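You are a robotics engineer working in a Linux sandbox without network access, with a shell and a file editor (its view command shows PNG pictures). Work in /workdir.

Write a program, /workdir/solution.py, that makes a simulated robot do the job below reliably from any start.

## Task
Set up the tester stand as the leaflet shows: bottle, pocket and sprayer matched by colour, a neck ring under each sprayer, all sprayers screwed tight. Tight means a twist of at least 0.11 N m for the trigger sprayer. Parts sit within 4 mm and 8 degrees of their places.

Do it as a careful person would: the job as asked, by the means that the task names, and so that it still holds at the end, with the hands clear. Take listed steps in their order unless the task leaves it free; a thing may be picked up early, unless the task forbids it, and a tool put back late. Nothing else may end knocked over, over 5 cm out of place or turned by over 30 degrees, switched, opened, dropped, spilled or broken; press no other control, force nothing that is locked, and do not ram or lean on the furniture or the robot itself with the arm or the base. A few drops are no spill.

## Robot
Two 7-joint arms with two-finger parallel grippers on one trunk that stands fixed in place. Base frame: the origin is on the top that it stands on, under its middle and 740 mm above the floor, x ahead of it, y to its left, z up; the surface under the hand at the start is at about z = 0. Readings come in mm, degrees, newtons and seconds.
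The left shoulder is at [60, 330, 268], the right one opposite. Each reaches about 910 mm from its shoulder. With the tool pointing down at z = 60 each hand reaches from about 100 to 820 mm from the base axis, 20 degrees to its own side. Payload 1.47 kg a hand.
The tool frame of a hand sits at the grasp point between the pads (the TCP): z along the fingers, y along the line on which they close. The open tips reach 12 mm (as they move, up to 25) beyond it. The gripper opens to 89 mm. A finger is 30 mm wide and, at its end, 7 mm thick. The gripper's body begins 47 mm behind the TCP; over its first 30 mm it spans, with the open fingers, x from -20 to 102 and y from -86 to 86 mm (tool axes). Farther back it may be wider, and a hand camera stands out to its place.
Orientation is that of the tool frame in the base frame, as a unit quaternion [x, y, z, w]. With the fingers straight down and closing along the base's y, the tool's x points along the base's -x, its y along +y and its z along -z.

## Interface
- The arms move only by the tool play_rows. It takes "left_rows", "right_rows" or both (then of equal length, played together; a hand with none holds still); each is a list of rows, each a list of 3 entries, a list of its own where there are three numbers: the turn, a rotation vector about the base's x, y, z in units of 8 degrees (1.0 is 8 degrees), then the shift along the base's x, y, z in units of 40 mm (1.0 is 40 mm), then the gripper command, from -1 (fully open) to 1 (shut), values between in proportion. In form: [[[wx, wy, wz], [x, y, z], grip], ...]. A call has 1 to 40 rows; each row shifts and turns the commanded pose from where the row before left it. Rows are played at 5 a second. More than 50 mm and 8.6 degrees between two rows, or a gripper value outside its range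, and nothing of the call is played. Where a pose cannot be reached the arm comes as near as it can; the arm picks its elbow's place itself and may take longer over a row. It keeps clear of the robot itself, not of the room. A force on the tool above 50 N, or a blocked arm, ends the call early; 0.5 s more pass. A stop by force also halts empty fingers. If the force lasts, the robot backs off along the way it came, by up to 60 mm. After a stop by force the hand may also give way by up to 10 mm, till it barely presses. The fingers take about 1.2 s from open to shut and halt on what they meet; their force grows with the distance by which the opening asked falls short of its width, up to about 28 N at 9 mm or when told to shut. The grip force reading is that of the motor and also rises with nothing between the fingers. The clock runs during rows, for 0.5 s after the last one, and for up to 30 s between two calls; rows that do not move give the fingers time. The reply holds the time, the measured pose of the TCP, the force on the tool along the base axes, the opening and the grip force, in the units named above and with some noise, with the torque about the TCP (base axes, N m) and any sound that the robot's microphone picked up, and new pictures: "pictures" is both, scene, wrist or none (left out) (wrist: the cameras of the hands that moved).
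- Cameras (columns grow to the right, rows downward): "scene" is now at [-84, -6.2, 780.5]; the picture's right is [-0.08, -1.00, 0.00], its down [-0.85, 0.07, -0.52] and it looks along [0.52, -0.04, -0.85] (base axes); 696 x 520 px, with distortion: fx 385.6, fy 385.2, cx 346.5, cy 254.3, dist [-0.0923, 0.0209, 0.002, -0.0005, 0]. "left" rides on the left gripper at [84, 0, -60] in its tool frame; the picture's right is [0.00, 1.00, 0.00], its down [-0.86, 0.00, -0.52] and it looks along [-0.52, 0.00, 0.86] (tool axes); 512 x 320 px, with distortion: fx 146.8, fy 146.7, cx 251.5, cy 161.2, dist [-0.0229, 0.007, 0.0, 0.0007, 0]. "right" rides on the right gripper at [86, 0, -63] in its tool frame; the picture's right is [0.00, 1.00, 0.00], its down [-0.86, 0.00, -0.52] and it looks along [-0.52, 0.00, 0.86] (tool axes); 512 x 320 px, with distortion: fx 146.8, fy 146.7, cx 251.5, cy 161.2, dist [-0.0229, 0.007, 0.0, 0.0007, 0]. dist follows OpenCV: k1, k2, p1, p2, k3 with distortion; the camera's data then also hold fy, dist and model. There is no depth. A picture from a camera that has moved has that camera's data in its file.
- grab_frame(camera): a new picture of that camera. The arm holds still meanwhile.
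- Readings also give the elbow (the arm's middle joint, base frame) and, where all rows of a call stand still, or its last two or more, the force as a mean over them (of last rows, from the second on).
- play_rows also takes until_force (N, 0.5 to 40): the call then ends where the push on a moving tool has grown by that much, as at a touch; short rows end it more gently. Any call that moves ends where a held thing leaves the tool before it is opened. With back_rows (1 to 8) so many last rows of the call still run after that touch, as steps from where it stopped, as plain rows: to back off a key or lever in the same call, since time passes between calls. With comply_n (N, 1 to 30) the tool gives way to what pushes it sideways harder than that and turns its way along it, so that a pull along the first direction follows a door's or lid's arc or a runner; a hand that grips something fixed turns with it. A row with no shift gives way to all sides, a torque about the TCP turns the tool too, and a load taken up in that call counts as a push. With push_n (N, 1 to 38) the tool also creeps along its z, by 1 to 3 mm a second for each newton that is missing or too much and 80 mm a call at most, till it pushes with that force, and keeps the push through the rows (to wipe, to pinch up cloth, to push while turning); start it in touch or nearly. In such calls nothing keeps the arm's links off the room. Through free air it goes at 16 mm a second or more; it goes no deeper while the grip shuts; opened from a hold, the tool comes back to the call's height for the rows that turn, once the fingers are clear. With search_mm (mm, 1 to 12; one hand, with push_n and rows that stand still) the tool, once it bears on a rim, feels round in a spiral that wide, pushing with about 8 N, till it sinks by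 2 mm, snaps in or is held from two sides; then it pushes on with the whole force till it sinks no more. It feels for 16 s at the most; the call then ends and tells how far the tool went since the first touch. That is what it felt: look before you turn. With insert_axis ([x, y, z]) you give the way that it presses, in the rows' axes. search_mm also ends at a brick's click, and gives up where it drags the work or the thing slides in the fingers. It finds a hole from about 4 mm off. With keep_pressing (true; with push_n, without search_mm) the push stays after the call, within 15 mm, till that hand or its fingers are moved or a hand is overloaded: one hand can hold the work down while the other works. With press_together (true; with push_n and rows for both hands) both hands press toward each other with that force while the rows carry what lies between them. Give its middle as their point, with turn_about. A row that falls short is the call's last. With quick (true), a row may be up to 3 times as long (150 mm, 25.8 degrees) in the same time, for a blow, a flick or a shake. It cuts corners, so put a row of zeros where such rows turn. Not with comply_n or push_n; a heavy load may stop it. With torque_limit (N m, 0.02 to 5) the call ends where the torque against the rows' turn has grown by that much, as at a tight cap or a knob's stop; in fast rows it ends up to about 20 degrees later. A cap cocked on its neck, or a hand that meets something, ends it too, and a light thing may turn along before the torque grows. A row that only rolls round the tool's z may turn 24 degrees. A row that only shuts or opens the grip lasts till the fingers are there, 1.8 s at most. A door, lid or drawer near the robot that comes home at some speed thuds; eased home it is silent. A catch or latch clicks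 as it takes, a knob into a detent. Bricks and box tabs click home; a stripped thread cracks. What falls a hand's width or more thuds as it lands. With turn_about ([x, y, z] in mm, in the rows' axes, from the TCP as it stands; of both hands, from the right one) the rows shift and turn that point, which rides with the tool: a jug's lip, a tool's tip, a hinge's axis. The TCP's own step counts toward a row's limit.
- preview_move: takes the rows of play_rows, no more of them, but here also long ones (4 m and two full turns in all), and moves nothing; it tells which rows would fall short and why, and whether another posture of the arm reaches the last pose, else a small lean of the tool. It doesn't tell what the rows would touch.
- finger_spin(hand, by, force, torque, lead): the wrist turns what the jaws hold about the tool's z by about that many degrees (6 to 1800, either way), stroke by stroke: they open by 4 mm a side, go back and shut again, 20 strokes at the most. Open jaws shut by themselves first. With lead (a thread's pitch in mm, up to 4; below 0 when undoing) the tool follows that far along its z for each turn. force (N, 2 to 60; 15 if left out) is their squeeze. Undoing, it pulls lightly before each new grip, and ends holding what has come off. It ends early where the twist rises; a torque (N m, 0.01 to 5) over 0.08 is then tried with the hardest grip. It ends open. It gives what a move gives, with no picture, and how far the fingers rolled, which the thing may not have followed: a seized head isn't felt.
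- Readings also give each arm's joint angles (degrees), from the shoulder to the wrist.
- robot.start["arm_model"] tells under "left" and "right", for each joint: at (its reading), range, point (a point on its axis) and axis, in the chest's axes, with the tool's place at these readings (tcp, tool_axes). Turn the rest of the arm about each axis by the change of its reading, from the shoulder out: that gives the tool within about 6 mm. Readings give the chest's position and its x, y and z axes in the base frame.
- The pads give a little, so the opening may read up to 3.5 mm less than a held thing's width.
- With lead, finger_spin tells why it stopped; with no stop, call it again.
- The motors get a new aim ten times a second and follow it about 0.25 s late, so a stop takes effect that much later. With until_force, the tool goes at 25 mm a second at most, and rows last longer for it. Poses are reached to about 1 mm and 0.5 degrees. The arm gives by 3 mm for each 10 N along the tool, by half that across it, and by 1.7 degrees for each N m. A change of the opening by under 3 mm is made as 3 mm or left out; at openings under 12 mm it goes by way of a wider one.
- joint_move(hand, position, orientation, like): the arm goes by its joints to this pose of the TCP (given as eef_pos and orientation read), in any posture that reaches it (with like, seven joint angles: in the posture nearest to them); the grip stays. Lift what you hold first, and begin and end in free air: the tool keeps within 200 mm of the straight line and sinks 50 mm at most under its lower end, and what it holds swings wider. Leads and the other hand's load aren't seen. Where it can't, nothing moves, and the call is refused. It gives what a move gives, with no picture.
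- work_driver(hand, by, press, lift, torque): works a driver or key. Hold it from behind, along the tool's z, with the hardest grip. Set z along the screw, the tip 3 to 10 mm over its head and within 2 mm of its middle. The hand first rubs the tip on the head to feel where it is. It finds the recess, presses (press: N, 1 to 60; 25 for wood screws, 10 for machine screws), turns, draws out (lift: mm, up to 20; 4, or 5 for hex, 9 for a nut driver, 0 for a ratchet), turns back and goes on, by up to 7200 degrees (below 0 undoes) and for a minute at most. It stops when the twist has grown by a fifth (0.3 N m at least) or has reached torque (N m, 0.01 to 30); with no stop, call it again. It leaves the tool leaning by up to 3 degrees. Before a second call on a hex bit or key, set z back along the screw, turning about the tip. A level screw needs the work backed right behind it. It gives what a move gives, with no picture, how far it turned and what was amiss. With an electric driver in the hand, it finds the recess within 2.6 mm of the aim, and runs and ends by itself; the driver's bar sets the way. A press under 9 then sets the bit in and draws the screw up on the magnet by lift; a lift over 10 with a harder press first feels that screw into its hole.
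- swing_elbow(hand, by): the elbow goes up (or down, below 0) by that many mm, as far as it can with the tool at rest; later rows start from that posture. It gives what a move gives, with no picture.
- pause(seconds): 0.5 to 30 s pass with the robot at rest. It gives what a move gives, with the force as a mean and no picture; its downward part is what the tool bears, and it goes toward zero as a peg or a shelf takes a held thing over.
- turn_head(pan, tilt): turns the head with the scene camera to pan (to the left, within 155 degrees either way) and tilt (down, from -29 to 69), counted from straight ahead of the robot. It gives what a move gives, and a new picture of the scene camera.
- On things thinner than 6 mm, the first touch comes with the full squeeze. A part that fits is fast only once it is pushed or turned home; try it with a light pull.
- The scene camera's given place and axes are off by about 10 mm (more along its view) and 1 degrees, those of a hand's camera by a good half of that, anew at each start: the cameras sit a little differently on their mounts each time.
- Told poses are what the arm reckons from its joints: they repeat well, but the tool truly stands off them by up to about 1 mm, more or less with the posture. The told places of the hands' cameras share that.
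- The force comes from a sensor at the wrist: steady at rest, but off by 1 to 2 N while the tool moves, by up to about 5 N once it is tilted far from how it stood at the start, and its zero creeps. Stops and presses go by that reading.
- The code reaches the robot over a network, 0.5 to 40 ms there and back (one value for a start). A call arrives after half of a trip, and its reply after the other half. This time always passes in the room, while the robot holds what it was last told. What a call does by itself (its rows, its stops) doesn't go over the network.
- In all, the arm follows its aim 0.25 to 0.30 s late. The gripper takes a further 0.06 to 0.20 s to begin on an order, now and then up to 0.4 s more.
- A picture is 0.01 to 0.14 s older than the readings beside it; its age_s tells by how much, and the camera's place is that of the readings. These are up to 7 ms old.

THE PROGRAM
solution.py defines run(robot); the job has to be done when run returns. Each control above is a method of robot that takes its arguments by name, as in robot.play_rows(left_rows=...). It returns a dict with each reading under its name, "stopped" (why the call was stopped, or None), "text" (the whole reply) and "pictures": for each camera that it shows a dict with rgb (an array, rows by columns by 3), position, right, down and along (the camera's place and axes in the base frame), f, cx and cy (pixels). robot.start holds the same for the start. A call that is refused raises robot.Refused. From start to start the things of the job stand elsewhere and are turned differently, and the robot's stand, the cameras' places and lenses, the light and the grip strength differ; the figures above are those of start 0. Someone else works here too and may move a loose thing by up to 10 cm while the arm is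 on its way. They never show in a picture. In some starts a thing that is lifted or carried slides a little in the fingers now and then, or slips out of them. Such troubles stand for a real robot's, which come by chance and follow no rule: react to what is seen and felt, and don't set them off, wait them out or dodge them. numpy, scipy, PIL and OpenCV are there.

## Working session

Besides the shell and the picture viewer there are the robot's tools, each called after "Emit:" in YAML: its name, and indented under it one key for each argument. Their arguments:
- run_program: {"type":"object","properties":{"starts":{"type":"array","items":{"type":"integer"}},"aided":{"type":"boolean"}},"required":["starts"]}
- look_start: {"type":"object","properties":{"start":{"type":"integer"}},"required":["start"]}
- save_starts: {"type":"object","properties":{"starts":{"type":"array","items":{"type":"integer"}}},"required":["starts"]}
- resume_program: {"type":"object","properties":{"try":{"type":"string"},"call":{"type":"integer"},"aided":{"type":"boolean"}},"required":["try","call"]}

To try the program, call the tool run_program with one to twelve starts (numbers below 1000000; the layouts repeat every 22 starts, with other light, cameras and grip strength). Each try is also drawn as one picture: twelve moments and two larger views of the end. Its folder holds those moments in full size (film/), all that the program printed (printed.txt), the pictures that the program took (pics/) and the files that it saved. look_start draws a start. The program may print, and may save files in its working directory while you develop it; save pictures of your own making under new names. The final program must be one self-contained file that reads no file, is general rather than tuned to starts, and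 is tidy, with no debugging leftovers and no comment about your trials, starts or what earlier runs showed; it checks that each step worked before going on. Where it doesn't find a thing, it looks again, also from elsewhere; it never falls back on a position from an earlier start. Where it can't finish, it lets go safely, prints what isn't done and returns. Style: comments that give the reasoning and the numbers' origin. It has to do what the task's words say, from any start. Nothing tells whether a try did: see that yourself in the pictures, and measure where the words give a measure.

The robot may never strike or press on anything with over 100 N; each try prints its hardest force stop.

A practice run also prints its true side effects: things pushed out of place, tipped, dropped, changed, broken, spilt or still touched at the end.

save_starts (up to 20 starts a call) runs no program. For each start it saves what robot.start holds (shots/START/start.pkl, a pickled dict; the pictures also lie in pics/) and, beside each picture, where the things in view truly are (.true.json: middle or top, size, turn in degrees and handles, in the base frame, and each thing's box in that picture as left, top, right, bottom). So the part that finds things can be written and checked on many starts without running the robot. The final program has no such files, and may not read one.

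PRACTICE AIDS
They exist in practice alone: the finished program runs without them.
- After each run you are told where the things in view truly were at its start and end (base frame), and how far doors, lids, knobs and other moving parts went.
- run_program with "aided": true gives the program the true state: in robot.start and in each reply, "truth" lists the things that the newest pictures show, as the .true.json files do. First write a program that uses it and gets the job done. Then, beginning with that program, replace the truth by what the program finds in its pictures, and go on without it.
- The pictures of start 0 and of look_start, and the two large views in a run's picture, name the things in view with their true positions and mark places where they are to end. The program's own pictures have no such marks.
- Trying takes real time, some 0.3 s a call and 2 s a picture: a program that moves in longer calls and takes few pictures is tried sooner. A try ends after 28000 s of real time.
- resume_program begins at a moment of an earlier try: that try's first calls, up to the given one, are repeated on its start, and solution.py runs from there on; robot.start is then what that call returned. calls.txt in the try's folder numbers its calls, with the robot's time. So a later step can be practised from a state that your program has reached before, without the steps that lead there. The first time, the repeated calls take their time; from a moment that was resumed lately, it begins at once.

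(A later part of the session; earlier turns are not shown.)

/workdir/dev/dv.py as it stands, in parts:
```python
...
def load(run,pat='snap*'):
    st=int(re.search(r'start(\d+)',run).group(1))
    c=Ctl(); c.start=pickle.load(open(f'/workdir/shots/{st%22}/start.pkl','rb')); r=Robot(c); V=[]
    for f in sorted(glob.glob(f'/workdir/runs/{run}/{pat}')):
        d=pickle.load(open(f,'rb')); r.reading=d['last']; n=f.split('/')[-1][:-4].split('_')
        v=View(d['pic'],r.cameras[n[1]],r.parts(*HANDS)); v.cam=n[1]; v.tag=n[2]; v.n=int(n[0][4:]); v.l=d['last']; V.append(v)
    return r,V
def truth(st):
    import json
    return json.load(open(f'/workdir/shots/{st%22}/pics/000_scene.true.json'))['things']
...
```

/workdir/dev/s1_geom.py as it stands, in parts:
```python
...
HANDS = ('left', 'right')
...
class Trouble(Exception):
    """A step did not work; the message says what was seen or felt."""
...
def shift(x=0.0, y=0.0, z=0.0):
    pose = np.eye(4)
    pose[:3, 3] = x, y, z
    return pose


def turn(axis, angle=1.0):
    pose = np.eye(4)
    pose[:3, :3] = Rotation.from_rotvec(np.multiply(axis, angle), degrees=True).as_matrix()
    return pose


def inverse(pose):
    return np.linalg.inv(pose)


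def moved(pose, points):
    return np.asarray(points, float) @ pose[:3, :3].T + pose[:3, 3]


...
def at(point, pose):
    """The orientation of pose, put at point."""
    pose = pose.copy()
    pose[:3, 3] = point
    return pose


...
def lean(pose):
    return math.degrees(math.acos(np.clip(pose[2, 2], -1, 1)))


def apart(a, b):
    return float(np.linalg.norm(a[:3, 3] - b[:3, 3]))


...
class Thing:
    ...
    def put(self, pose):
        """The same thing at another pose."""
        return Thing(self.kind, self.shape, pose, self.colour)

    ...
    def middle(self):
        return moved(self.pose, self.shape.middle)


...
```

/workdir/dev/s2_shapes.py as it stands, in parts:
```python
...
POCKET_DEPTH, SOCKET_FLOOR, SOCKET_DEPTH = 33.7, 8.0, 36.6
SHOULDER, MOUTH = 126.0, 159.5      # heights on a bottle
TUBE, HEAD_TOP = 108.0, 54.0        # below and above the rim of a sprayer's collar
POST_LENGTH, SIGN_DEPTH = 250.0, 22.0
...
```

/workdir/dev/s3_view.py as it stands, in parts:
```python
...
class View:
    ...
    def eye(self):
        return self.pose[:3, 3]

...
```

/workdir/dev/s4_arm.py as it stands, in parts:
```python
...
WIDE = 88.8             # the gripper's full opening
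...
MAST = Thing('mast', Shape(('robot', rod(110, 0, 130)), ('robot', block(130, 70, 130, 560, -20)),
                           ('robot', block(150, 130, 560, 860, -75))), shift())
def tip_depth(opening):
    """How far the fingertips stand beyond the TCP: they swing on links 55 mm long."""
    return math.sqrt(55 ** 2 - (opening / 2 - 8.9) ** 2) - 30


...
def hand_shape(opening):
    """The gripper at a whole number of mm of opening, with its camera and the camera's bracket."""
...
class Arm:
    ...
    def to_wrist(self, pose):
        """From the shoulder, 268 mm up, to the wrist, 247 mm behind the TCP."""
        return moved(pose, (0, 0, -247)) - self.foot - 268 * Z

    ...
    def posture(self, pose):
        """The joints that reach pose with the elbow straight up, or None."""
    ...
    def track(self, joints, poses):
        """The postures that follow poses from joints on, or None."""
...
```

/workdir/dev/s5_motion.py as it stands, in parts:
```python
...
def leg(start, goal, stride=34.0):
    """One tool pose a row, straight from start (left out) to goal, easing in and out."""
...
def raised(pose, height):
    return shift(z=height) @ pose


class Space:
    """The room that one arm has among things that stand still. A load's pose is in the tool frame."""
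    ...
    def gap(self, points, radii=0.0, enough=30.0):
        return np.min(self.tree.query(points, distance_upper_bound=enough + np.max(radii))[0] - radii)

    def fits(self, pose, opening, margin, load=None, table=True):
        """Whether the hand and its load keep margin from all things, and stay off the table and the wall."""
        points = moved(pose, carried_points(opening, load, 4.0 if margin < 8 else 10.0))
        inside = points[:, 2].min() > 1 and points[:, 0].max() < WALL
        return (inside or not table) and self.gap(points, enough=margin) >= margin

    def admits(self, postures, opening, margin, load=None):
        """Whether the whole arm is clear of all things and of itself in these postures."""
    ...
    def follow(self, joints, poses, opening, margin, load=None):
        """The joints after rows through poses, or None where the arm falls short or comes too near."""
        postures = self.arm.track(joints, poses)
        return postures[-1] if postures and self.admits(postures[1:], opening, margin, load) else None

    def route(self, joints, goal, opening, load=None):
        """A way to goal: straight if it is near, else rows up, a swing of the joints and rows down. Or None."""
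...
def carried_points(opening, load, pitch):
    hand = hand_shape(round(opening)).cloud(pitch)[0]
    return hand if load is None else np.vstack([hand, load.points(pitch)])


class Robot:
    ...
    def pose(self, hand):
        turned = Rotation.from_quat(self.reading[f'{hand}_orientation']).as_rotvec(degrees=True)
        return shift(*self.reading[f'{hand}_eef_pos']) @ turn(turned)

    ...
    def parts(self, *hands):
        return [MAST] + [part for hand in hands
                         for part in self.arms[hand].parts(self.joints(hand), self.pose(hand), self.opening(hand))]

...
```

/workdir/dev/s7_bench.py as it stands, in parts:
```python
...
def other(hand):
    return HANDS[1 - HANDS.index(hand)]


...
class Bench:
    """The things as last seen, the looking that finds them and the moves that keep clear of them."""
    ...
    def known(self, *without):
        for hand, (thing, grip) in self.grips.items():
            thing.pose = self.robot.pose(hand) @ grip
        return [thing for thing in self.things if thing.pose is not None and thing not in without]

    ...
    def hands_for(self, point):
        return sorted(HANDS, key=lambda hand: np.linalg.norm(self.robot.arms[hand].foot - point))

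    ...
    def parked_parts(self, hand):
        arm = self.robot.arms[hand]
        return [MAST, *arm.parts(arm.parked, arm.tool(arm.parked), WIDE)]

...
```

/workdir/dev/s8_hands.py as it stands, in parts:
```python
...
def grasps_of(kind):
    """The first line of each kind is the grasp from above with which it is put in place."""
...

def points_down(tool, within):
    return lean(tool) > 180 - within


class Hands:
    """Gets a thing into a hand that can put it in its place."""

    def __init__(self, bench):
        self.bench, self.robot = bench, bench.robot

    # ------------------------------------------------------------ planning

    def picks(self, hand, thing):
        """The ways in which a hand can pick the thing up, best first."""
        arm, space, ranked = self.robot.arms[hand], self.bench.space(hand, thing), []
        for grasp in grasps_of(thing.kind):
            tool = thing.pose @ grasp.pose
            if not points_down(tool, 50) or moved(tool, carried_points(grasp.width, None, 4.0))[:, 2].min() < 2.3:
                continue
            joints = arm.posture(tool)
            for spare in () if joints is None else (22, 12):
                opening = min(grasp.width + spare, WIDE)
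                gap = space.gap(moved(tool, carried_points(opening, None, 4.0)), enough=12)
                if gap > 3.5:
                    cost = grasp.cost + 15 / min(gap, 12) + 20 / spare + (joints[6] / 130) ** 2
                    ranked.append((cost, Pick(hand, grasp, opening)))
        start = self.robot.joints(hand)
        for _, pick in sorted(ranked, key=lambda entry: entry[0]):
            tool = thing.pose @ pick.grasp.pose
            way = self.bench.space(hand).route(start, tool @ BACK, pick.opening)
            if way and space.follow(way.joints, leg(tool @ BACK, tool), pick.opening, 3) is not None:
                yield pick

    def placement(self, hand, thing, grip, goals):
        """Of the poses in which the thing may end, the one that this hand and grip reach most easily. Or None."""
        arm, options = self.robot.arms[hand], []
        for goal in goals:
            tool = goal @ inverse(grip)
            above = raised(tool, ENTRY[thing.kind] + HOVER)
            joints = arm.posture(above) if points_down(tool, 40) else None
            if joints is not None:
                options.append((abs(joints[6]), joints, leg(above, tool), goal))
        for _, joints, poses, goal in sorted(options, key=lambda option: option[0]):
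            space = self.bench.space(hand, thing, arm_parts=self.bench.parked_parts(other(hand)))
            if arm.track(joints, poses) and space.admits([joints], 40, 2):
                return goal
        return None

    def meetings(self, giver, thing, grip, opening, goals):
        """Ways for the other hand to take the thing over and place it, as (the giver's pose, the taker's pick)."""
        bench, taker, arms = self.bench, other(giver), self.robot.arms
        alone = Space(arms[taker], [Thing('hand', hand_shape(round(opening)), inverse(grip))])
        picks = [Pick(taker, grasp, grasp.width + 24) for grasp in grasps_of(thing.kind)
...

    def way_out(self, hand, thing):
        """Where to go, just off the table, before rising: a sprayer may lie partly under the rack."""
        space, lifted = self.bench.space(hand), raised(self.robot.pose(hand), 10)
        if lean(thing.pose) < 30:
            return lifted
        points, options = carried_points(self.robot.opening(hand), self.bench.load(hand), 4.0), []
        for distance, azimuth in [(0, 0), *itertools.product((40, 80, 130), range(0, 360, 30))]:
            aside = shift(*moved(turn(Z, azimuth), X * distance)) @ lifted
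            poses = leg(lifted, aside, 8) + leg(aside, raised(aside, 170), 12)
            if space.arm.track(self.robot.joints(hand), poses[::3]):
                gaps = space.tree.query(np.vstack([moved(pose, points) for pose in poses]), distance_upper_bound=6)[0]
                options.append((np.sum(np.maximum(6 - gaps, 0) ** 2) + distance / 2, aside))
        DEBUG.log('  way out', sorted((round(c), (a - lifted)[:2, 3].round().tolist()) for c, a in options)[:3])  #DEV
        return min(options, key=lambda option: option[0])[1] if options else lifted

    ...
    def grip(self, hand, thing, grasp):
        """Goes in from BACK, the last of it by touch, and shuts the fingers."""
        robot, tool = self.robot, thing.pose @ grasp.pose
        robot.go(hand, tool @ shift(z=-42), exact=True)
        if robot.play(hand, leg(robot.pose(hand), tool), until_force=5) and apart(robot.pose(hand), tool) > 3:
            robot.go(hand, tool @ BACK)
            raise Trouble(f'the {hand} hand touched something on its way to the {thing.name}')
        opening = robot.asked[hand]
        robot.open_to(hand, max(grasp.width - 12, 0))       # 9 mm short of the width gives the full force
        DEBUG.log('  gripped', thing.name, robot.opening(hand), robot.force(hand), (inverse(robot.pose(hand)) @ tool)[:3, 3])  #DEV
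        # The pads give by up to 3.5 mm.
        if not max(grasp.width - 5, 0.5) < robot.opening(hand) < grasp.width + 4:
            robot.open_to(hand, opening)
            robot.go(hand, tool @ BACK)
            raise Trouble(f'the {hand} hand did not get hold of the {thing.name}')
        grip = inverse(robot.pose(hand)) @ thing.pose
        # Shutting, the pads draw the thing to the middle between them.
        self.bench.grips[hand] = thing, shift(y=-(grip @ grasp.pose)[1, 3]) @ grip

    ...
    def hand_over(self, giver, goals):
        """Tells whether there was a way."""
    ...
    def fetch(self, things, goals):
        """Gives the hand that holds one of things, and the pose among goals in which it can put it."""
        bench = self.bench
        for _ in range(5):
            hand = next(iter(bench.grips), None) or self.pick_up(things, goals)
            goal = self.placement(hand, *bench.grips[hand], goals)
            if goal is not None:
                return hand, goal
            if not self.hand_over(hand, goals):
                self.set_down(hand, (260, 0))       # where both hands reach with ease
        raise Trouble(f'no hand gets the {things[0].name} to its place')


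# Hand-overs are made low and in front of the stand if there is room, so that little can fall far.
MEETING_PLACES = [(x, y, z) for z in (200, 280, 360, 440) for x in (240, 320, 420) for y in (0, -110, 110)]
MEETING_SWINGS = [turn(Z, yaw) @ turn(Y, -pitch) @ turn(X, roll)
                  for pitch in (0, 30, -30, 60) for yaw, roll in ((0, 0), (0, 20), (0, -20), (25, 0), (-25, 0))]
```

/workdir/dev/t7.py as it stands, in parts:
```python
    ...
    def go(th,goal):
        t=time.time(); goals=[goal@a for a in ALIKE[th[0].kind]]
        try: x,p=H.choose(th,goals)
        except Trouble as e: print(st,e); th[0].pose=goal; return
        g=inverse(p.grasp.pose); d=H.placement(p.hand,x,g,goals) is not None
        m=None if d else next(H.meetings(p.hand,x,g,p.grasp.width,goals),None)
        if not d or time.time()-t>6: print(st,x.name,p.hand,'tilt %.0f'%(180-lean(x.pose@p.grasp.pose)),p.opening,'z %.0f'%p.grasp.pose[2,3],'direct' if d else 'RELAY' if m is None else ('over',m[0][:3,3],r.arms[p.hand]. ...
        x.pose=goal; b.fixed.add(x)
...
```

```bash
cd /workdir/dev; cat > t8.py <<'E'
from dv import *
import sys
def setup(st):
    r,V=load(f'012_start{st}','snap000*')
    P,C=pickle.load(open(f'/tmp/bench{st}.pkl','rb'))
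    b=Bench(r); H=Hands(b)
    for x,p in zip(b.things,P): x.pose=p
    T=[t for t in V[0].l.get('truth',[])+truth(st) if 'leaf' in t['name']]
    b.leaflet.pose=shift(T[0]['centre'][0],T[0]['centre'][1],0)@turn(Z,T[0]['yaw']+90)@shift(-94) if T else None
    return r,b,H
if __name__=='__main__':
  r,b,H=setup(0); arm=r.arms['left']
  for q4 in (160,170,176): print(q4,np.linalg.norm(arm.to_wrist(arm.tool(np.array([0,0,0,q4,0,0,0.])))))
  for st in map(int,sys.argv[1:]):
    r,b,H=setup(st)
    for th in b.things[3:]:
        if th.kind in('post','sprayer','sign'):
            for x in b.things[3:]:
                if x.kind=='ring' or x.kind=='bottle': x.pose=shift(900,0,0)
        if any(any(True for _ in H.picks(h,th)) for h in HANDS): continue
        for h in HANDS:
            arm,space=r.arms[h],b.space(h,th); c=collections.Counter()
            for g in grasps_of(th.kind):
                tool=th.pose@g.pose
                if not points_down(tool,50): continue
                if moved(tool, carried_points(g.width, None, 4.0))[:, 2].min() < 2.3: c['table']+=1; continue
                j=arm.posture(tool)
                if j is None: c['ik']+=1; continue
                if space.gap(moved(tool,carried_points(g.width+12,None,4.0)),enough=12)<3.5: c['gap']+=1; continue
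                if not space.admits([j],g.width+12,3): c['arm']+=1; continue
                if arm.posture(tool@BACK) is None: c['ikback']+=1; continue
                c['route']+=1
            print(st,th.name,th.middle(),h,'dist %.0f'%np.linalg.norm(th.middle()[:2]-arm.foot[:2]),dict(c))
E
export OMP_NUM_THREADS=1; (python t8.py 0 2 4 6 > /tmp/o1 2>&1 & python t8.py 9 11 12 15 > /tmp/o2 2>&1; wait); cat /tmp/o1 /tmp/o2
```

```text
160 314.77287814826377
170 263.76755082922085
176 232.69041697373618
0 ring [ 199.7 -246.6    9. ] left dist 593 {'arm': 22, 'ik': 2}
0 ring [ 199.7 -246.6    9. ] right dist 163 {'ik': 24}
0 ring [ 277.6 -376.1    9. ] left dist 739 {'ik': 24}
0 ring [ 277.6 -376.1    9. ] right dist 223 {'ik': 24}
0 ring [ 337.6 -448.9    9. ] left dist 827 {'ik': 24}
0 ring [ 337.6 -448.9    9. ] right dist 302 {'arm': 7, 'gap': 16, 'ik': 1}
2 ring [ 231.6 -251.4    9. ] left dist 606 {'arm': 23, 'ik': 1}
2 ring [ 231.6 -251.4    9. ] right dist 189 {'ik': 24}
2 ring [ 194.3 -361.2    9. ] left dist 704 {'gap': 4, 'arm': 19, 'ik': 1}
2 ring [ 194.3 -361.2    9. ] right dist 138 {'ik': 24}
2 green sprayer [ 410.4 -121.8   17.8] left dist 572 {'gap': 117, 'table': 117, 'ik': 42}
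2 green sprayer [ 410.4 -121.8   17.8] right dist 407 {'gap': 152, 'table': 117, 'ik': 7}
6 ring [ 189.9 -252.6    9. ] left dist 597 {'arm': 20, 'gap': 3, 'ik': 1}
6 ring [ 189.9 -252.6    9. ] right dist 151 {'ik': 24}
6 ring [ 176.3 -363.1    9. ] left dist 703 {'gap': 10, 'arm': 12, 'ik': 2}
6 ring [ 176.3 -363.1    9. ] right dist 121 {'ik': 24}
6 sign [181.6 432.   44.5] left dist 159 {'ik': 2}
6 sign [181.6 432.   44.5] right dist 772 {'ik': 2}
160 314.77287814826377
170 263.76755082922085
176 232.69041697373618
9 blue bottle [180.4 411.4  79.8] left dist 145 {'ik': 24}
9 blue bottle [180.4 411.4  79.8] right dist 751 {'ik': 24}
11 white bottle [158.9 219.1  79.8] left dist 149 {'ik': 24}
11 white bottle [158.9 219.1  79.8] right dist 558 {'gap': 19, 'ik': 1, 'arm': 4}
11 ring [ 182.7 -300.2    9. ] left dist 642 {'gap': 7, 'arm': 16, 'ik': 1}
11 ring [ 182.7 -300.2    9. ] right dist 126 {'ik': 24}
11 ring [ 206.2 -397.6    9. ] left dist 742 {'ik': 24}
11 ring [ 206.2 -397.6    9. ] right dist 161 {'ik': 24}
11 ring [ 226.7 -472.8    9. ] left dist 820 {'ik': 24}
11 ring [ 226.7 -472.8    9. ] right dist 219 {'ik': 24}
11 ring [  84.1 -454.7    9. ] left dist 785 {'ik': 24}
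11 ring [  84.1 -454.7    9. ] right dist 127 {'ik': 24}
11 sign [ 79.9 159.1  44.5] left dist 172 {'ik': 2}
11 sign [ 79.9 159.1  44.5] right dist 490 {'arm': 2}
12 blue bottle [190.7 357.6  79.8] left dist 134 {'ik': 24}
12 blue bottle [190.7 357.6  79.8] right dist 700 {'ik': 2, 'gap': 22}
12 ring [ 102.6 -164.7    9. ] left dist 497 {'arm': 23, 'ik': 1}
12 ring [ 102.6 -164.7    9. ] right dist 171 {'ik': 24}
15 ring [ 231.4 -354.1    9. ] left dist 705 {'arm': 23, 'ik': 1}
15 ring [ 231.4 -354.1    9. ] right dist 173 {'ik': 24}
15 red sprayer [ 404.8 -469.5   17.1] left dist 871 {'ik': 134, 'table': 131, 'gap': 11}
15 red sprayer [ 404.8 -469.5   17.1] right dist 372 {'gap': 138, 'table': 131, 'ik': 6, 'arm': 1}
15 sign [107.3 124.2  44.5] left dist 211 {'ik': 2}
15 sign [107.3 124.2  44.5] right dist 457 {'gap': 1, 'arm': 1}
```

```bash
cd /workdir/dev; python - <<'E'
s=open('s8_hands.py').read()
a=s.index("Grasp = "); b=s.index("def points_down")
s=s[:a]+'''# The tool's pose in the thing's frame, and whether the thing can be put in its place with this grasp.
Grasp = collections.namedtuple('Grasp', 'pose width cost placing')
Pick = collections.namedtuple('Pick', 'hand grasp opening')
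BACK = shift(z=-80)     # from here the hand camera has the grasp point in the middle of its picture
# How far each kind goes down from where it first meets its place.
ENTRY = {'bottle': POCKET_DEPTH, 'ring': MOUTH - SHOULDER, 'sprayer': TUBE + 3, 'post': SOCKET_DEPTH,
         'sign': SIGN_DEPTH}
HOVER = 12.0


def grasps_at(tips, approach, closing, width, yaws=(0,), tilts=(0,), cost=0.0, placing=False):
    """Grasps with the fingertips at tips, turned about the thing's z, and tilted both ways about the closing line.

    Tilted, the leading corner of a finger (30 mm wide) keeps that depth and moves toward the middle.
    """
    grasps = []
    for yaw, tilt, side in itertools.product(yaws, {*tilts, *np.negative(tilts)}, (1, -1)):
        axes, slope = np.eye(4), math.sin(math.radians(tilt))
        axes[:3, :3] = np.c_[np.cross(closing, approach) * side, closing * side, approach]
        pose = turn(Z, yaw) @ at(tips, axes) @ shift(12 * slope, 0, -15 * abs(slope)) @ turn(Y, tilt)
        grasps.append(Grasp(pose @ shift(z=-tip_depth(width)), width, cost + abs(tilt) / 15, placing))
    return grasps


@functools.cache
def grasps_of(kind):
    """Tilted grasps reach under the rack, and near an arm's foot, where its elbow cannot fold enough."""
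    half_round, both_sides = range(0, 180, 15), (0, 180)
    if kind == 'bottle':        # by the neck; by the body if it has fallen over
        return (grasps_at(Z * (SHOULDER + 3), -Z, Y, 24, half_round, (0, 20, 35), placing=True)
                + grasps_at((12, 0, 55), X, Y, 63.4, both_sides, (0, 25, 45))
                + grasps_at((0, 12, 55), Y, X, 42, both_sides, (0, 25, 45)))
    if kind == 'ring':          # upright, upside down and on its side
        return (grasps_at(Z * 3, -Z, Y, 39.5, half_round, (0, 15, 28), placing=True)
                + grasps_at(Z * 3, -Z, Y, 39.5, half_round, (45, 60))
                + grasps_at(Z * 15, Z, Y, 40.7, half_round, (0, 28, 50))
                + grasps_at((8, 0, 6), X, Y, 40, range(0, 360, 15)))
    if kind == 'sprayer':
        # With the camera at the nozzle's end, the trigger would hide the tube.
        grasps = [grasp for grasp in grasps_at(Z * 29, -Z, Y, 26, placing=True) if grasp.pose[0, 0] > 0]
        for z, yaw, beyond in itertools.product((-30, -55, -80), (0, 25, -25, 45, -45), (12, 7)):
            grasps += grasps_at((0, beyond, z), Y, X, 4.2, (yaw, yaw + 180), (0, 20, 40, 60),
                                abs(yaw) / 12 + abs(z + 45) / 50 + 6 / beyond)
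        for side in (1, -1):    # by the head, only to draw it out to where the tube can be reached
            grasps += grasps_at((-8.4, 9 * side, 41), Y * side, X, 76, tilts=(0, 20, 40, 60), cost=6)
            grasps += grasps_at((19, 9 * side, 27), Y * side, Z, 53.5, tilts=(0, 20, 40), cost=7)
        return grasps
    if kind == 'post':
        grasps = [grasp for end in (1, -1) for grasp in grasps_at(Z * 92 * end, -Z * end, Y, 16, (0, 90), placing=True)]
        for z in (0, 35, -35, 70, -70):
            grasps += grasps_at((5, 0, z), X, Y, 16, range(0, 360, 90), (0, 25, 45), abs(z) / 40)
        return grasps
    return (grasps_at(Z * 57, -Z, X, 4.6, tilts=(0, 20, 40, 55), placing=True)
            + grasps_at((7, 0, 12), X, Y, 24.7, both_sides, (0, 20, 40)))


'''+s[b:]
a=s.index("    def picks("); b=s.index("    def way_out")
s=s[:a]+'''    def picks(self, hand, thing):
        """The ways in which a hand can pick the thing up, best first."""
        arm, space, ranked = self.robot.arms[hand], self.bench.space(hand, thing), []
        for grasp in grasps_of(thing.kind):
            tool = thing.pose @ grasp.pose
            if not points_down(tool, 68) or (carried_points(grasp.width, None, 4.0) @ tool[2, :3]).min() + tool[2, 3] < 2.3:
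                continue
            joints = arm.posture(tool)
            for spare in () if joints is None else (22, 12):
                opening = min(grasp.width + spare, WIDE)
                gap = space.gap(moved(tool, carried_points(opening, None, 4.0)), enough=12)
                if gap > 3.5:
                    ranked.append((grasp.cost + 15 / min(gap, 12) + 20 / spare + strain(joints), Pick(hand, grasp, opening)))
        start, itself, everything = self.robot.joints(hand), Space(arm, [thing]), self.bench.space(hand)
        for _, pick in sorted(ranked, key=lambda entry: entry[0]):
            tool = thing.pose @ pick.grasp.pose
            way = itself.fits(tool, pick.opening, 1.5) and everything.route(start, tool @ BACK, pick.opening)
            if way and space.follow(way.joints, leg(tool @ BACK, tool), pick.opening, 3) is not None:
                yield pick

    def placement(self, hand, thing, grip, goals):
        """Of the poses in which the thing may end, the one that this hand and grip reach most easily. Or None."""
        arm, options = self.robot.arms[hand], []
        for goal in goals:
            tool = goal @ inverse(grip)
            above = raised(tool, ENTRY[thing.kind] + HOVER)
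            joints = arm.posture(above) if points_down(tool, 70) else None
            if joints is not None:
                options.append((strain(joints), joints, leg(above, tool), goal))
        arm_parts = self.bench.parked_parts(other(hand))
        # The fingers go close by the things that carry the place.
        for _, joints, poses, goal in sorted(options, key=lambda option: option[0]):
            hosts = [host for host in self.bench.known() if np.linalg.norm((host.pose - goal)[:2, 3]) < 15]
            if self.bench.space(hand, thing, *hosts, arm_parts=arm_parts).follow(joints, poses, 50, 6) is not None:
                return goal
        return None

    def meetings(self, giver, thing, grip, opening, goals):
        """Ways for the other hand to take the thing over and place it, as (the giver's pose, the taker's pick)."""
        bench, taker, arms = self.bench, other(giver), self.robot.arms
        alone = Space(arms[taker], [Thing('hand', hand_shape(round(opening)), inverse(grip))])
        picks = [Pick(taker, grasp, grasp.width + 24) for grasp in grasps_of(thing.kind) if grasp.placing and not grasp.cost]
        picks = [pick for pick in picks if alone.fits(pick.grasp.pose, pick.opening, 4, table=False)
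                 and self.placement(taker, thing, inverse(pick.grasp.pose), goals) is not None]
        # The farther apart the two hands, the better.
        picks.sort(key=lambda pick: -round(apart(pick.grasp.pose, inverse(grip)), -1))
        space = bench.space(giver, thing)
        for place, pick in itertools.product(MEETING_PLACES, picks[:4]):
            # The two tools make a V, each leaning toward its own side, with the giver's camera uppermost.
            tools = inverse(grip), pick.grasp.pose
            half = math.acos(np.clip(tools[0][:3, 2] @ tools[1][:3, 2], -1, 1)) / 2
            wanted = [(0, -arms[hand].side * math.sin(half), -math.cos(half)) for hand in (giver, taker)]
            square = turn(Rotation.align_vectors(wanted + [Z], [tools[0][:3, 2], tools[1][:3, 2], tools[0][:3, 0]],
                                                 (1, 1, 0.01))[0].as_rotvec(degrees=True))
            for swing in MEETING_SWINGS:
                pose = shift(*place) @ swing @ square @ shift(*-(tools[0] + tools[1])[:3, 3] / 2)
                give, take = (pose @ tool for tool in tools)
                giving, ready = arms[giver].posture(give), arms[taker].posture(take @ BACK)
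                if (giving is None or ready is None or max(strain(giving), strain(ready)) > 2
                        or not space.admits([giving], opening, 20, thing.put(grip))):
                    continue
                room = bench.space(taker, thing, arm_parts=[MAST, *arms[giver].parts(giving, give, opening)])
                if (room.follow(ready, leg(take @ BACK, take), pick.opening, 4) is not None
                        and arms[giver].track(giving, leg(give, give @ BACK))):
                    yield give, pick

    def choose(self, things, goals):
        """The thing and pick that lead to one of goals in the fewest steps."""
        options = []
        for thing in things:
            for hand in self.bench.hands_for(thing.middle()):
                for pick in itertools.islice(self.picks(hand, thing), 8):
                    if pick.grasp.placing and self.placement(hand, thing, inverse(pick.grasp.pose), goals) is not None:
                        return thing, pick
                    options.append((thing, pick))
        for thing, pick in options:
            if lean(thing.pose) > 30 and any(self.meetings(pick.hand, thing, inverse(pick.grasp.pose),
                                                           pick.grasp.width, goals)):
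                return thing, pick
        if not options:
            raise Trouble(f'no hand can get at the {things[0].name}')
        return options[0]

'''+s[b:]
s=s.replace('''class Hands:''','''def strain(joints):
    """Grows as the last joint nears its limit, the elbow folds up or the wrist straightens."""
    return (joints[6] / 130) ** 2 + max(joints[3] - 152, 0) / 6 + max(25 - abs(joints[5]), 0) / 10


class Hands:''')
s=s.replace("""        self.bench, self.robot = bench, bench.robot
""","""        self.bench, self.robot = bench, bench.robot
        self.grasp = self.rest = None       # how the thing in hand was gripped, and how it lay before
""").replace("""        grip = inverse(robot.pose(hand)) @ thing.pose
""","""        self.grasp, grip = grasp, inverse(robot.pose(hand)) @ thing.pose
""").replace("""            goal = self.placement(hand, *bench.grips[hand], goals)
""","""            goal = self.placement(hand, *bench.grips[hand], goals) if self.grasp.placing else None
""").replace("            if not self.hand_over(hand, goals):","            if lean(self.rest) < 30 or not self.hand_over(hand, goals):")
s=s.replace("for z in (200, 280, 360, 440) for x in (240, 320, 420) for y in (0, -110, 110)","for z in (230, 320, 410) for x in (260, 350, 440) for y in (0, -110, 110)")
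open('s8_hands.py','w').write(s)
E
sed -i 's/d=H.placement(p.hand,x,g,goals) is not None/d=p.grasp.placing and H.placement(p.hand,x,g,goals) is not None/; s/if not d or time/if not d or lean(x.pose@p.grasp.pose)<170 or time/; s/m=None if d else/m=None if d or lean(x.pose)<30 else/' t7.py
export OMP_NUM_THREADS=1; (python t7.py 0 2 4 6 > /tmp/o1 2>&1 & python t7.py 9 11 12 15 > /tmp/o2 2>&1; wait); cat /tmp/o1 /tmp/o2 | sed 's/array//g;s/ \+/ /g'
```

```text
0 white bottle left tilt 35 46 z 158 direct 1.3s
0 ring right tilt 15 61.5 z 30 direct 1.6s
0 ring right tilt 28 61.5 z 31 direct 0.6s
0 ring right tilt 15 61.5 z 30 direct 0.9s
0 ring right tilt 28 61.5 z 31 direct 1.5s
0 green sprayer right tilt 1 16.2 z -80 ('over', ([ 262.3, -165.9, 192.7]), ([ 6.7, -11.2, 0. , 143.1, 34.3, 90.4, -108.9])) 7.3s
0 blue sprayer right tilt 4 26.2 z -55 ('over', ([ 243.1, -153.1, 200.7]), ([ 2. , -31.9, 0. , 160. , 46.2, 83.1, 85.4])) 3.8s
0 post right tilt 0 38 z 35 ('over', ([ 285.6, -165. , 183.1]), ([ 3.7, -25.3, 0. , 155.4, 43.2, 75.1, -132.5])) 2.9s
2 white bottle left tilt 35 46 z 158 direct 0.9s
2 ring right tilt 15 61.5 z 30 direct 1.2s
2 ring right tilt 28 61.5 z 31 direct 0.7s
2 ring right tilt 15 61.5 z 30 direct 1.5s
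2 ring right tilt 28 61.5 z 31 direct 0.5s
2 red sprayer right tilt 3 26.2 z -55 ('over', ([243.1, -43.1, 200.7]), ([ 28.1, -25.4, 0. , 157. , 60.4, 65.1, 94.9])) 2.0s
2 no hand can get at the green sprayer
2 blue sprayer right tilt 4 26.2 z -55 ('over', ([242.9, -42.8, 200.4]), ([ 28. , -25.5, 0. , 157.2, 60.9, 65. , -85.5])) 4.8s
2 post left tilt 0 38 z 0 ('over', ([255.2, -58.9, 200.2]), ([ 66. , -20. , 0. , 154.3, -98.4, 21.7, 77.5])) 3.6s
4 ring left tilt 15 61.5 z 30 direct 1.3s
4 ring right tilt 15 61.5 z 30 direct 0.9s
4 ring right tilt 15 61.5 z 30 direct 1.0s
4 red sprayer right tilt 3 26.2 z -55 ('over', ([243.1, -43.1, 200.7]), ([ 28.1, -25.4, 0. , 156.9, 60.4, 65.1, 95. ])) 3.7s
4 post right tilt 0 28 z 35 ('over', ([236.6, -60.6, 189.4]), ([ 25. , -27.1, 0. , 160. , 59.9, 66.3, -87.8])) 3.8s
4 sign left tilt 20 26.6 z 85 direct 0.1s
6 blue bottle left tilt 20 46 z 158 direct 0.6s
6 ring right tilt 15 61.5 z 30 direct 0.9s
6 ring right tilt 28 61.5 z 31 direct 0.9s
6 ring right tilt 28 61.5 z 31 direct 0.7s
6 ring right tilt 28 61.5 z 31 direct 0.7s
6 red sprayer right tilt 4 26.2 z -30 ('over', ([ 247.3, -144. , 208.1]), ([ 3.7, -31.6, 0. , 158.9, 47.5, 82.7, -93.1])) 4.4s
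6 post left tilt 0 38 z 0 ('over', ([252.1, -52.8, 216.3]), ([ 45.7, -6.8, 0. , 132.3, 44. , 63.5, -61. ])) 3.8s
6 sign left tilt 40 26.6 z 85 direct 0.2s
9 white bottle left tilt 20 46 z 158 direct 1.4s
9 blue bottle left tilt 35 46 z 158 direct 0.5s
9 ring left tilt 15 61.5 z 30 direct 1.0s
9 ring right tilt 15 61.5 z 30 direct 1.2s
9 ring right tilt 28 61.5 z 31 direct 0.8s
9 red sprayer right tilt 4 26.2 z -55 ('over', ([242.9, -42.8, 200.4]), ([ 28.1, -25.4, 0. , 157.1, 60.9, 65. , -85.4])) 4.0s
9 blue sprayer right tilt 16 26.2 z -84 ('over', ([260. , 48.7, 197.2]), ([ 56. , -20.7, 0. , 156. , 99.3, 27.6, 58.3])) 6.5s
9 post left tilt 25 38 z -75 RELAY 1.6s
9 sign left tilt 40 26.6 z 85 direct 0.3s
11 white bottle left tilt 35 46 z 158 direct 0.8s
11 green bottle left tilt 20 46 z 158 direct 0.4s
11 ring right tilt 28 61.5 z 31 direct 0.6s
11 ring right tilt 28 61.5 z 31 direct 0.6s
11 ring right tilt 28 61.5 z 31 direct 1.0s
11 ring right tilt 28 61.5 z 31 direct 0.8s
11 white sprayer right tilt 4 26.2 z -30 ('over', ([254.1, -40.7, 219.7]), ([ 33.7, -18.1, 0. , 141.6, 39.2, 71.8, 112.6])) 5.7s
11 red sprayer right tilt 2 26.2 z -55 ('over', ([260. , 58. , 212.9]), ([ 59.1, -18.1, 0. , 145.6, 23.3, 33. , 131.6])) 2.6s
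11 green sprayer right tilt 3 26.2 z -55 ('over', ([440. , -43.1, 196.1]), ([ 23.2, -4.2, 0. , 136.5, 62.4, 46.9, 68.6])) 4.2s
11 post right tilt 0 38 z -35 ('over', ([465.8, -55.3, 183.5]), ([ 16.1, 11.7, 0. , 117.3, 48.4, 68.8, 55.5])) 4.6s
11 no hand can get at the sign
12 white bottle left tilt 20 46 z 158 direct 0.8s
12 blue bottle left tilt 35 46 z 158 direct 0.4s
12 ring right tilt 15 61.5 z 30 direct 0.8s
12 ring right tilt 15 61.5 z 30 direct 1.1s
12 ring right tilt 28 61.5 z 31 direct 0.6s
12 red sprayer right tilt 36 26.2 z -88 ('over', ([260. , 42.2, 207.6]), ([ 49.5, -22.7, 0. , 159.7, 110. , 38.7, 45. ])) 5.9s
12 blue sprayer left tilt 0 48 z 54 direct 6.1s
12 post right tilt 0 38 z 35 ('over', ([236.6, -60.6, 189.4]), ([ 25. , -27. , 0. , 160. , 59.9, 66.3, -87.8])) 4.8s
15 white bottle left tilt 20 46 z 158 direct 1.0s
15 ring right tilt 28 61.5 z 31 direct 0.7s
15 ring right tilt 15 61.5 z 30 direct 1.3s
15 white sprayer right tilt 4 26.2 z -55 ('over', ([243.1, -43.1, 200.7]), ([ 28.1, -25.4, 0. , 156.9, 60.4, 65.1, 94.9])) 3.2s
15 red sprayer right tilt 23 88.8 z 43 RELAY 3.1s
15 green sprayer right tilt 25 26.2 z -80 ('over', ([ 450. , -174.4, 212.6]), ([ 21.6, -25.7, 0. , 157.4, 47.5, 17.6, 63. ])) 5.2s
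15 post right tilt 25 38 z -5 ('over', ([248.7, -58.2, 300.4]), ([ 17. , -40.1, 0. , 156.5, 64.3, 78.6, 100.5])) 7.3s
15 no hand can get at the sign
```

```bash
cd /workdir/dev; wc -l s*.py build.py; cat build.py; cat s0_debug.py; cat s1_geom.py
```

```text
   16 s0_debug.py
  230 s1_geom.py
   64 s2_shapes.py
  207 s3_view.py
  130 s4_arm.py
  177 s5_motion.py
  111 s6_search.py
  229 s7_bench.py
  292 s8_hands.py
  162 s9_job.py
   18 show.py
   13 build.py
 1649 total
# usage: build.py [final] files...   -> ../solution.py
import sys,re,os
os.chdir(os.path.dirname(os.path.abspath(__file__)))
a=sys.argv[1:]; final=a and a[0]=='final'; a=a[final:] if a else a
mods=sorted(f for f in os.listdir('.') if re.match(r's\d_.*\.py',f))
if a: mods=[m for m in mods if not m.startswith(('s8','s9'))]+a
out=[]
for m in mods:
    L=[l for l in open(m).read().split('\n') if not (l.endswith('#DEV') and (final or re.match(r'from s\d',l)))]
    t='\n'.join(L).strip('\n')
    if t: out.append(t)
open('../solution.py','w').write('\n\n\n'.join(out)+'\n')
print(len('\n\n\n'.join(out).split('\n')),'lines')
import pickle as _pickle, time as _time  #DEV
class DEBUG:  #DEV
    truth = []; n = 0; tag = ''; save = True; t0 = _time.time()  #DEV
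    @classmethod  #DEV
    def snap(c, cam, pic, last):  #DEV
        if c.save: _pickle.dump(dict(pic=pic, last={k: v for k, v in last.items() if k not in ('pictures', 'text')}), open(f'snap{c.n:03d}_{cam}_{c.tag}.pkl', 'wb'))  #DEV
        c.n += 1  #DEV
    @classmethod  #DEV
    def log(c, *a):  #DEV
        import numpy  #DEV
        print(f'[{c.n:3d} {_time.time() - c.t0:4.0f}s]', *(numpy.array2string(x, precision=2 if abs(x).max() < 3 else 1, suppress_small=True) if isinstance(x, numpy.ndarray) else f'{x:.2f}' if isinstance(x, float) else x for x in a), file=open('log.txt', 'a'))  #DEV
    @classmethod  #DEV
    def off(c, robot, thing):  #DEV
        import numpy  #DEV
        t = [numpy.array(t['centre']) for t in c.truth if thing.kind in t['name']]  #DEV
        return '' if not t else 'off ' + numpy.array2string(min((thing.middle() - p for p in t), key=numpy.linalg.norm), precision=1, suppress_small=True)  #DEV
from s0_debug import *  #DEV
import collections
import functools
import itertools
import math

import cv2
import numpy as np
from scipy.spatial import cKDTree
from scipy.spatial.distance import cdist
from scipy.spatial.transform import Rotation

X, Y, Z = np.eye(3)
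HANDS = ('left', 'right')
COLOURS = ('white', 'red', 'green', 'blue')     # the leaflet's order: front row first


class Trouble(Exception):
    """A step did not work; the message says what was seen or felt."""


# ---------------------------------------------------------------- geometry (mm, degrees)

def unit(v):
    v = np.asarray(v, float)
    return v / np.maximum(np.linalg.norm(v, axis=-1, keepdims=True), 1e-12)


def shift(x=0.0, y=0.0, z=0.0):
    pose = np.eye(4)
    pose[:3, 3] = x, y, z
    return pose


def turn(axis, angle=1.0):
    pose = np.eye(4)
    pose[:3, :3] = Rotation.from_rotvec(np.multiply(axis, angle), degrees=True).as_matrix()
    return pose


def inverse(pose):
    return np.linalg.inv(pose)


def moved(pose, points):
    return np.asarray(points, float) @ pose[:3, :3].T + pose[:3, 3]


def rotvec(pose):
    return Rotation.from_matrix(pose[..., :3, :3]).as_rotvec(degrees=True)


def twist(step):
    """The small motion (three shifts, three turns) as a pose."""
    return shift(*step[:3]) @ turn(step[3:])


def at(point, pose):
    """The orientation of pose, put at point."""
    pose = pose.copy()
    pose[:3, 3] = point
    return pose


def wrap(angle, period=360.0):
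    return (angle + period / 2) % period - period / 2


def heading(pose):
    return math.degrees(math.atan2(pose[1, 0], pose[0, 0]))


def lean(pose):
    return math.degrees(math.acos(np.clip(pose[2, 2], -1, 1)))


def apart(a, b):
    return float(np.linalg.norm(a[:3, 3] - b[:3, 3]))


DOWN = turn(Y, 180)     # the tool pointing down, its camera on the robot's side


# ---------------------------------------------------------------- surfaces

# How the materials look, as (red, green, blue) over the table's own colour in that picture.
LOOKS = {'table': (1.0, 1.0, 1.0), 'white': (1.0, 1.0, 1.08), 'red': (0.72, 0.18, 0.16),
         'green': (0.14, 0.55, 0.36), 'blue': (0.15, 0.38, 0.75), 'yellow': (0.98, 0.8, 0.16),
         'slate': (0.42, 0.44, 0.5), 'steel': (0.88, 0.9, 0.94), 'post': (0.65, 0.66, 0.66),
         'paper': (1.0, 1.0, 0.97), 'dark': (0.15, 0.15, 0.15), 'print': (0.9, 0.9, 0.9), 'robot': (0.5, 0.5, 0.5)}
MATERIAL = {name: index for index, name in enumerate(LOOKS)}


def oblong(a, b, z, x=0.0, y=0.0):
    return np.array([[x + i * a / 2, y + j * b / 2, z] for i, j in ((1, -1), (1, 1), (-1, 1), (-1, -1))])


def rounded(a, b, radius, z, count=6):
    corners = []
    for quarter, (i, j) in enumerate(((1, 1), (-1, 1), (-1, -1), (1, -1))):
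        t = (quarter + (np.arange(count) + 0.5) / count) * math.pi / 2
        corners.append(np.c_[i * (a / 2 - radius) + radius * np.cos(t),
                             j * (b / 2 - radius) + radius * np.sin(t), np.full(count, z)])
    return np.vstack(corners)


def circle(diameter, z, count=6):
    return rounded(diameter, diameter, diameter / 2, z, count)


def solid(*rings):
    """The rings of a loft with both ends closed."""
    rings = np.array(rings, float)
    ends = np.broadcast_to(rings.mean(1, keepdims=True), rings.shape)
    return np.concatenate([ends[:1], rings, ends[-1:]])


def hollow(*rings):
    """The rings of a loft that closes on itself, as a pipe's wall does."""
    return np.array(rings + rings[:2], float)


def block(a, b, z0, z1, x=0.0, y=0.0):
    return solid(oblong(a, b, z0, x, y), oblong(a, b, z1, x, y))


def rod(diameter, z0, z1, count=6):
    return solid(circle(diameter, z0, count), circle(diameter, z1, count))


def ball(radius):
    return solid(*(circle(2 * radius * math.cos(t), radius * math.sin(t), 3) for t in np.linspace(-1.3, 1.3, 6)))


def slab(outline, widths):
    """An anticlockwise outline in x and z, made as thick along y as widths says at each corner."""
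    (x, z), half = np.transpose(outline), np.broadcast_to(widths, len(outline)) / 2
    return solid(np.c_[x, half, z], np.c_[x, -half, z])


class Shape:
    """Lofted surfaces: parts are (material, rings), or (one material a band, rings)."""

    def __init__(self, *parts):
        quads, edges, materials, first, faces = [], [], [], 0, 0
        for material, rings in parts:
            bands, around = len(rings) - 1, rings.shape[1]
            here = first + np.arange(rings.size // 3).reshape(-1, around)
            ahead = np.roll(here, -1, 1)
            face = faces + np.arange(bands * around).reshape(bands, around)
            quads.append(np.stack([here[:-1], ahead[:-1], ahead[1:], here[1:]], -1).reshape(-1, 4))
            edges.append(np.stack([here[1:-1], ahead[1:-1], face[:-1], face[1:]], -1).reshape(-1, 4))
            edges.append(np.stack([here[:-1], here[1:], np.roll(face, 1, 1), face], -1).reshape(-1, 4))
            names = [material] * bands if isinstance(material, str) else material
            materials.append(np.repeat([MATERIAL[name] for name in names], around))
            first, faces = first + here.size, faces + face.size
        self.corners = np.vstack([rings.reshape(-1, 3) for _, rings in parts])
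        self.edges, self.material = np.vstack(edges), np.concatenate(materials)
        self.quads = self.corners[np.vstack(quads)]
        self.centres = self.quads.mean(1)
        self.normals = unit(np.cross(self.quads[:, 2] - self.quads[:, 0], self.quads[:, 3] - self.quads[:, 1]))
        a, b = self.edges[:, 2], self.edges[:, 3]
        self.creased = ((self.normals[a] * self.normals[b]).sum(1) < 0.8) | (self.material[a] != self.material[b])
        self.middle = (self.corners.min(0) + self.corners.max(0)) / 2
        self.radius = np.linalg.norm(self.corners - self.middle, axis=1).max()
        self.clouds = {}

    def cloud(self, pitch):
        """Points on the surface about pitch apart, with their normals and materials."""
        if pitch not in self.clouds:
            points, face = [], []
            for index, (a, b, c, d) in enumerate(self.quads):
                s, t = (np.linspace(0, 1, 2 + int(max(np.linalg.norm(one), np.linalg.norm(two)) / pitch))
                        for one, two in ((b - a, c - d), (d - a, c - b)))
                s, t = (grid.reshape(-1, 1) for grid in np.meshgrid(s, t))
                points.append((a + (b - a) * s) * (1 - t) + (d + (c - d) * s) * t)
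                face += [index] * len(s)
            points, face = np.vstack(points), np.array(face)
            keep = np.unique(np.round(points / pitch), axis=0, return_index=True)[1]
            self.clouds[pitch] = points[keep], self.normals[face[keep]], self.material[face[keep]]
        return self.clouds[pitch]

    def hit(self, eye, rays):
        """How far each unit ray from eye goes to the surface, and the material that it meets."""
        depth, material = np.full(len(rays), np.inf), np.zeros(len(rays), int)
        to_middle = self.middle - eye
        beyond = to_middle @ to_middle - self.radius ** 2
        near = np.flatnonzero(rays @ to_middle > (math.sqrt(beyond) if beyond > 0 else -np.inf))
        height = ((self.centres - eye) * self.normals).sum(1)
        front = np.flatnonzero(height < 0)
        if len(near) and len(front):
            quads = self.quads[front] - eye
            sides = np.cross(np.roll(quads, -1, 1), quads)
            inside = np.all([rays[near] @ sides[:, k].T >= 0 for k in range(4)], 0)
            ray, face = np.nonzero(inside)
            ray, face = near[ray], front[face]
            way = height[face] / np.minimum((rays[ray] * self.normals[face]).sum(1), -1e-9)
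            order = np.argsort(-way)        # the nearest hit of a ray is written last
            depth[ray[order]], material[ray[order]] = way[order], self.material[face[order]]
        return depth, material


class Thing:
    def __init__(self, kind, shape, pose=None, colour=None):
        self.kind, self.shape, self.pose, self.colour = kind, shape, pose, colour
        self.name = f'{colour} {kind}' if colour in COLOURS and kind != 'sign' else kind

    def put(self, pose):
        """The same thing at another pose."""
        return Thing(self.kind, self.shape, pose, self.colour)

    def points(self, pitch=None):
        """Points all over its surface; large smooth things, which are given a wide berth, get fewer."""
        pitch = pitch or (12.0 if self.kind in ('arm', 'mast', 'leaflet') else 4.0)
        return moved(self.pose, self.shape.cloud(pitch)[0])

    def middle(self):
        return moved(self.pose, self.shape.middle)


def cast(eye, rays, things):
    """Depth and material along unit rays from eye; what meets nothing counts as table."""
    depth, material = np.full(len(rays), np.inf), np.zeros(len(rays), int)
    for thing in things:
        turned = thing.pose[:3, :3]
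        way, met = thing.shape.hit((eye - thing.pose[:3, 3]) @ turned, rays @ turned)
        nearer = way < depth
        depth[nearer], material[nearer] = way[nearer], met[nearer]
    return depth, material
```

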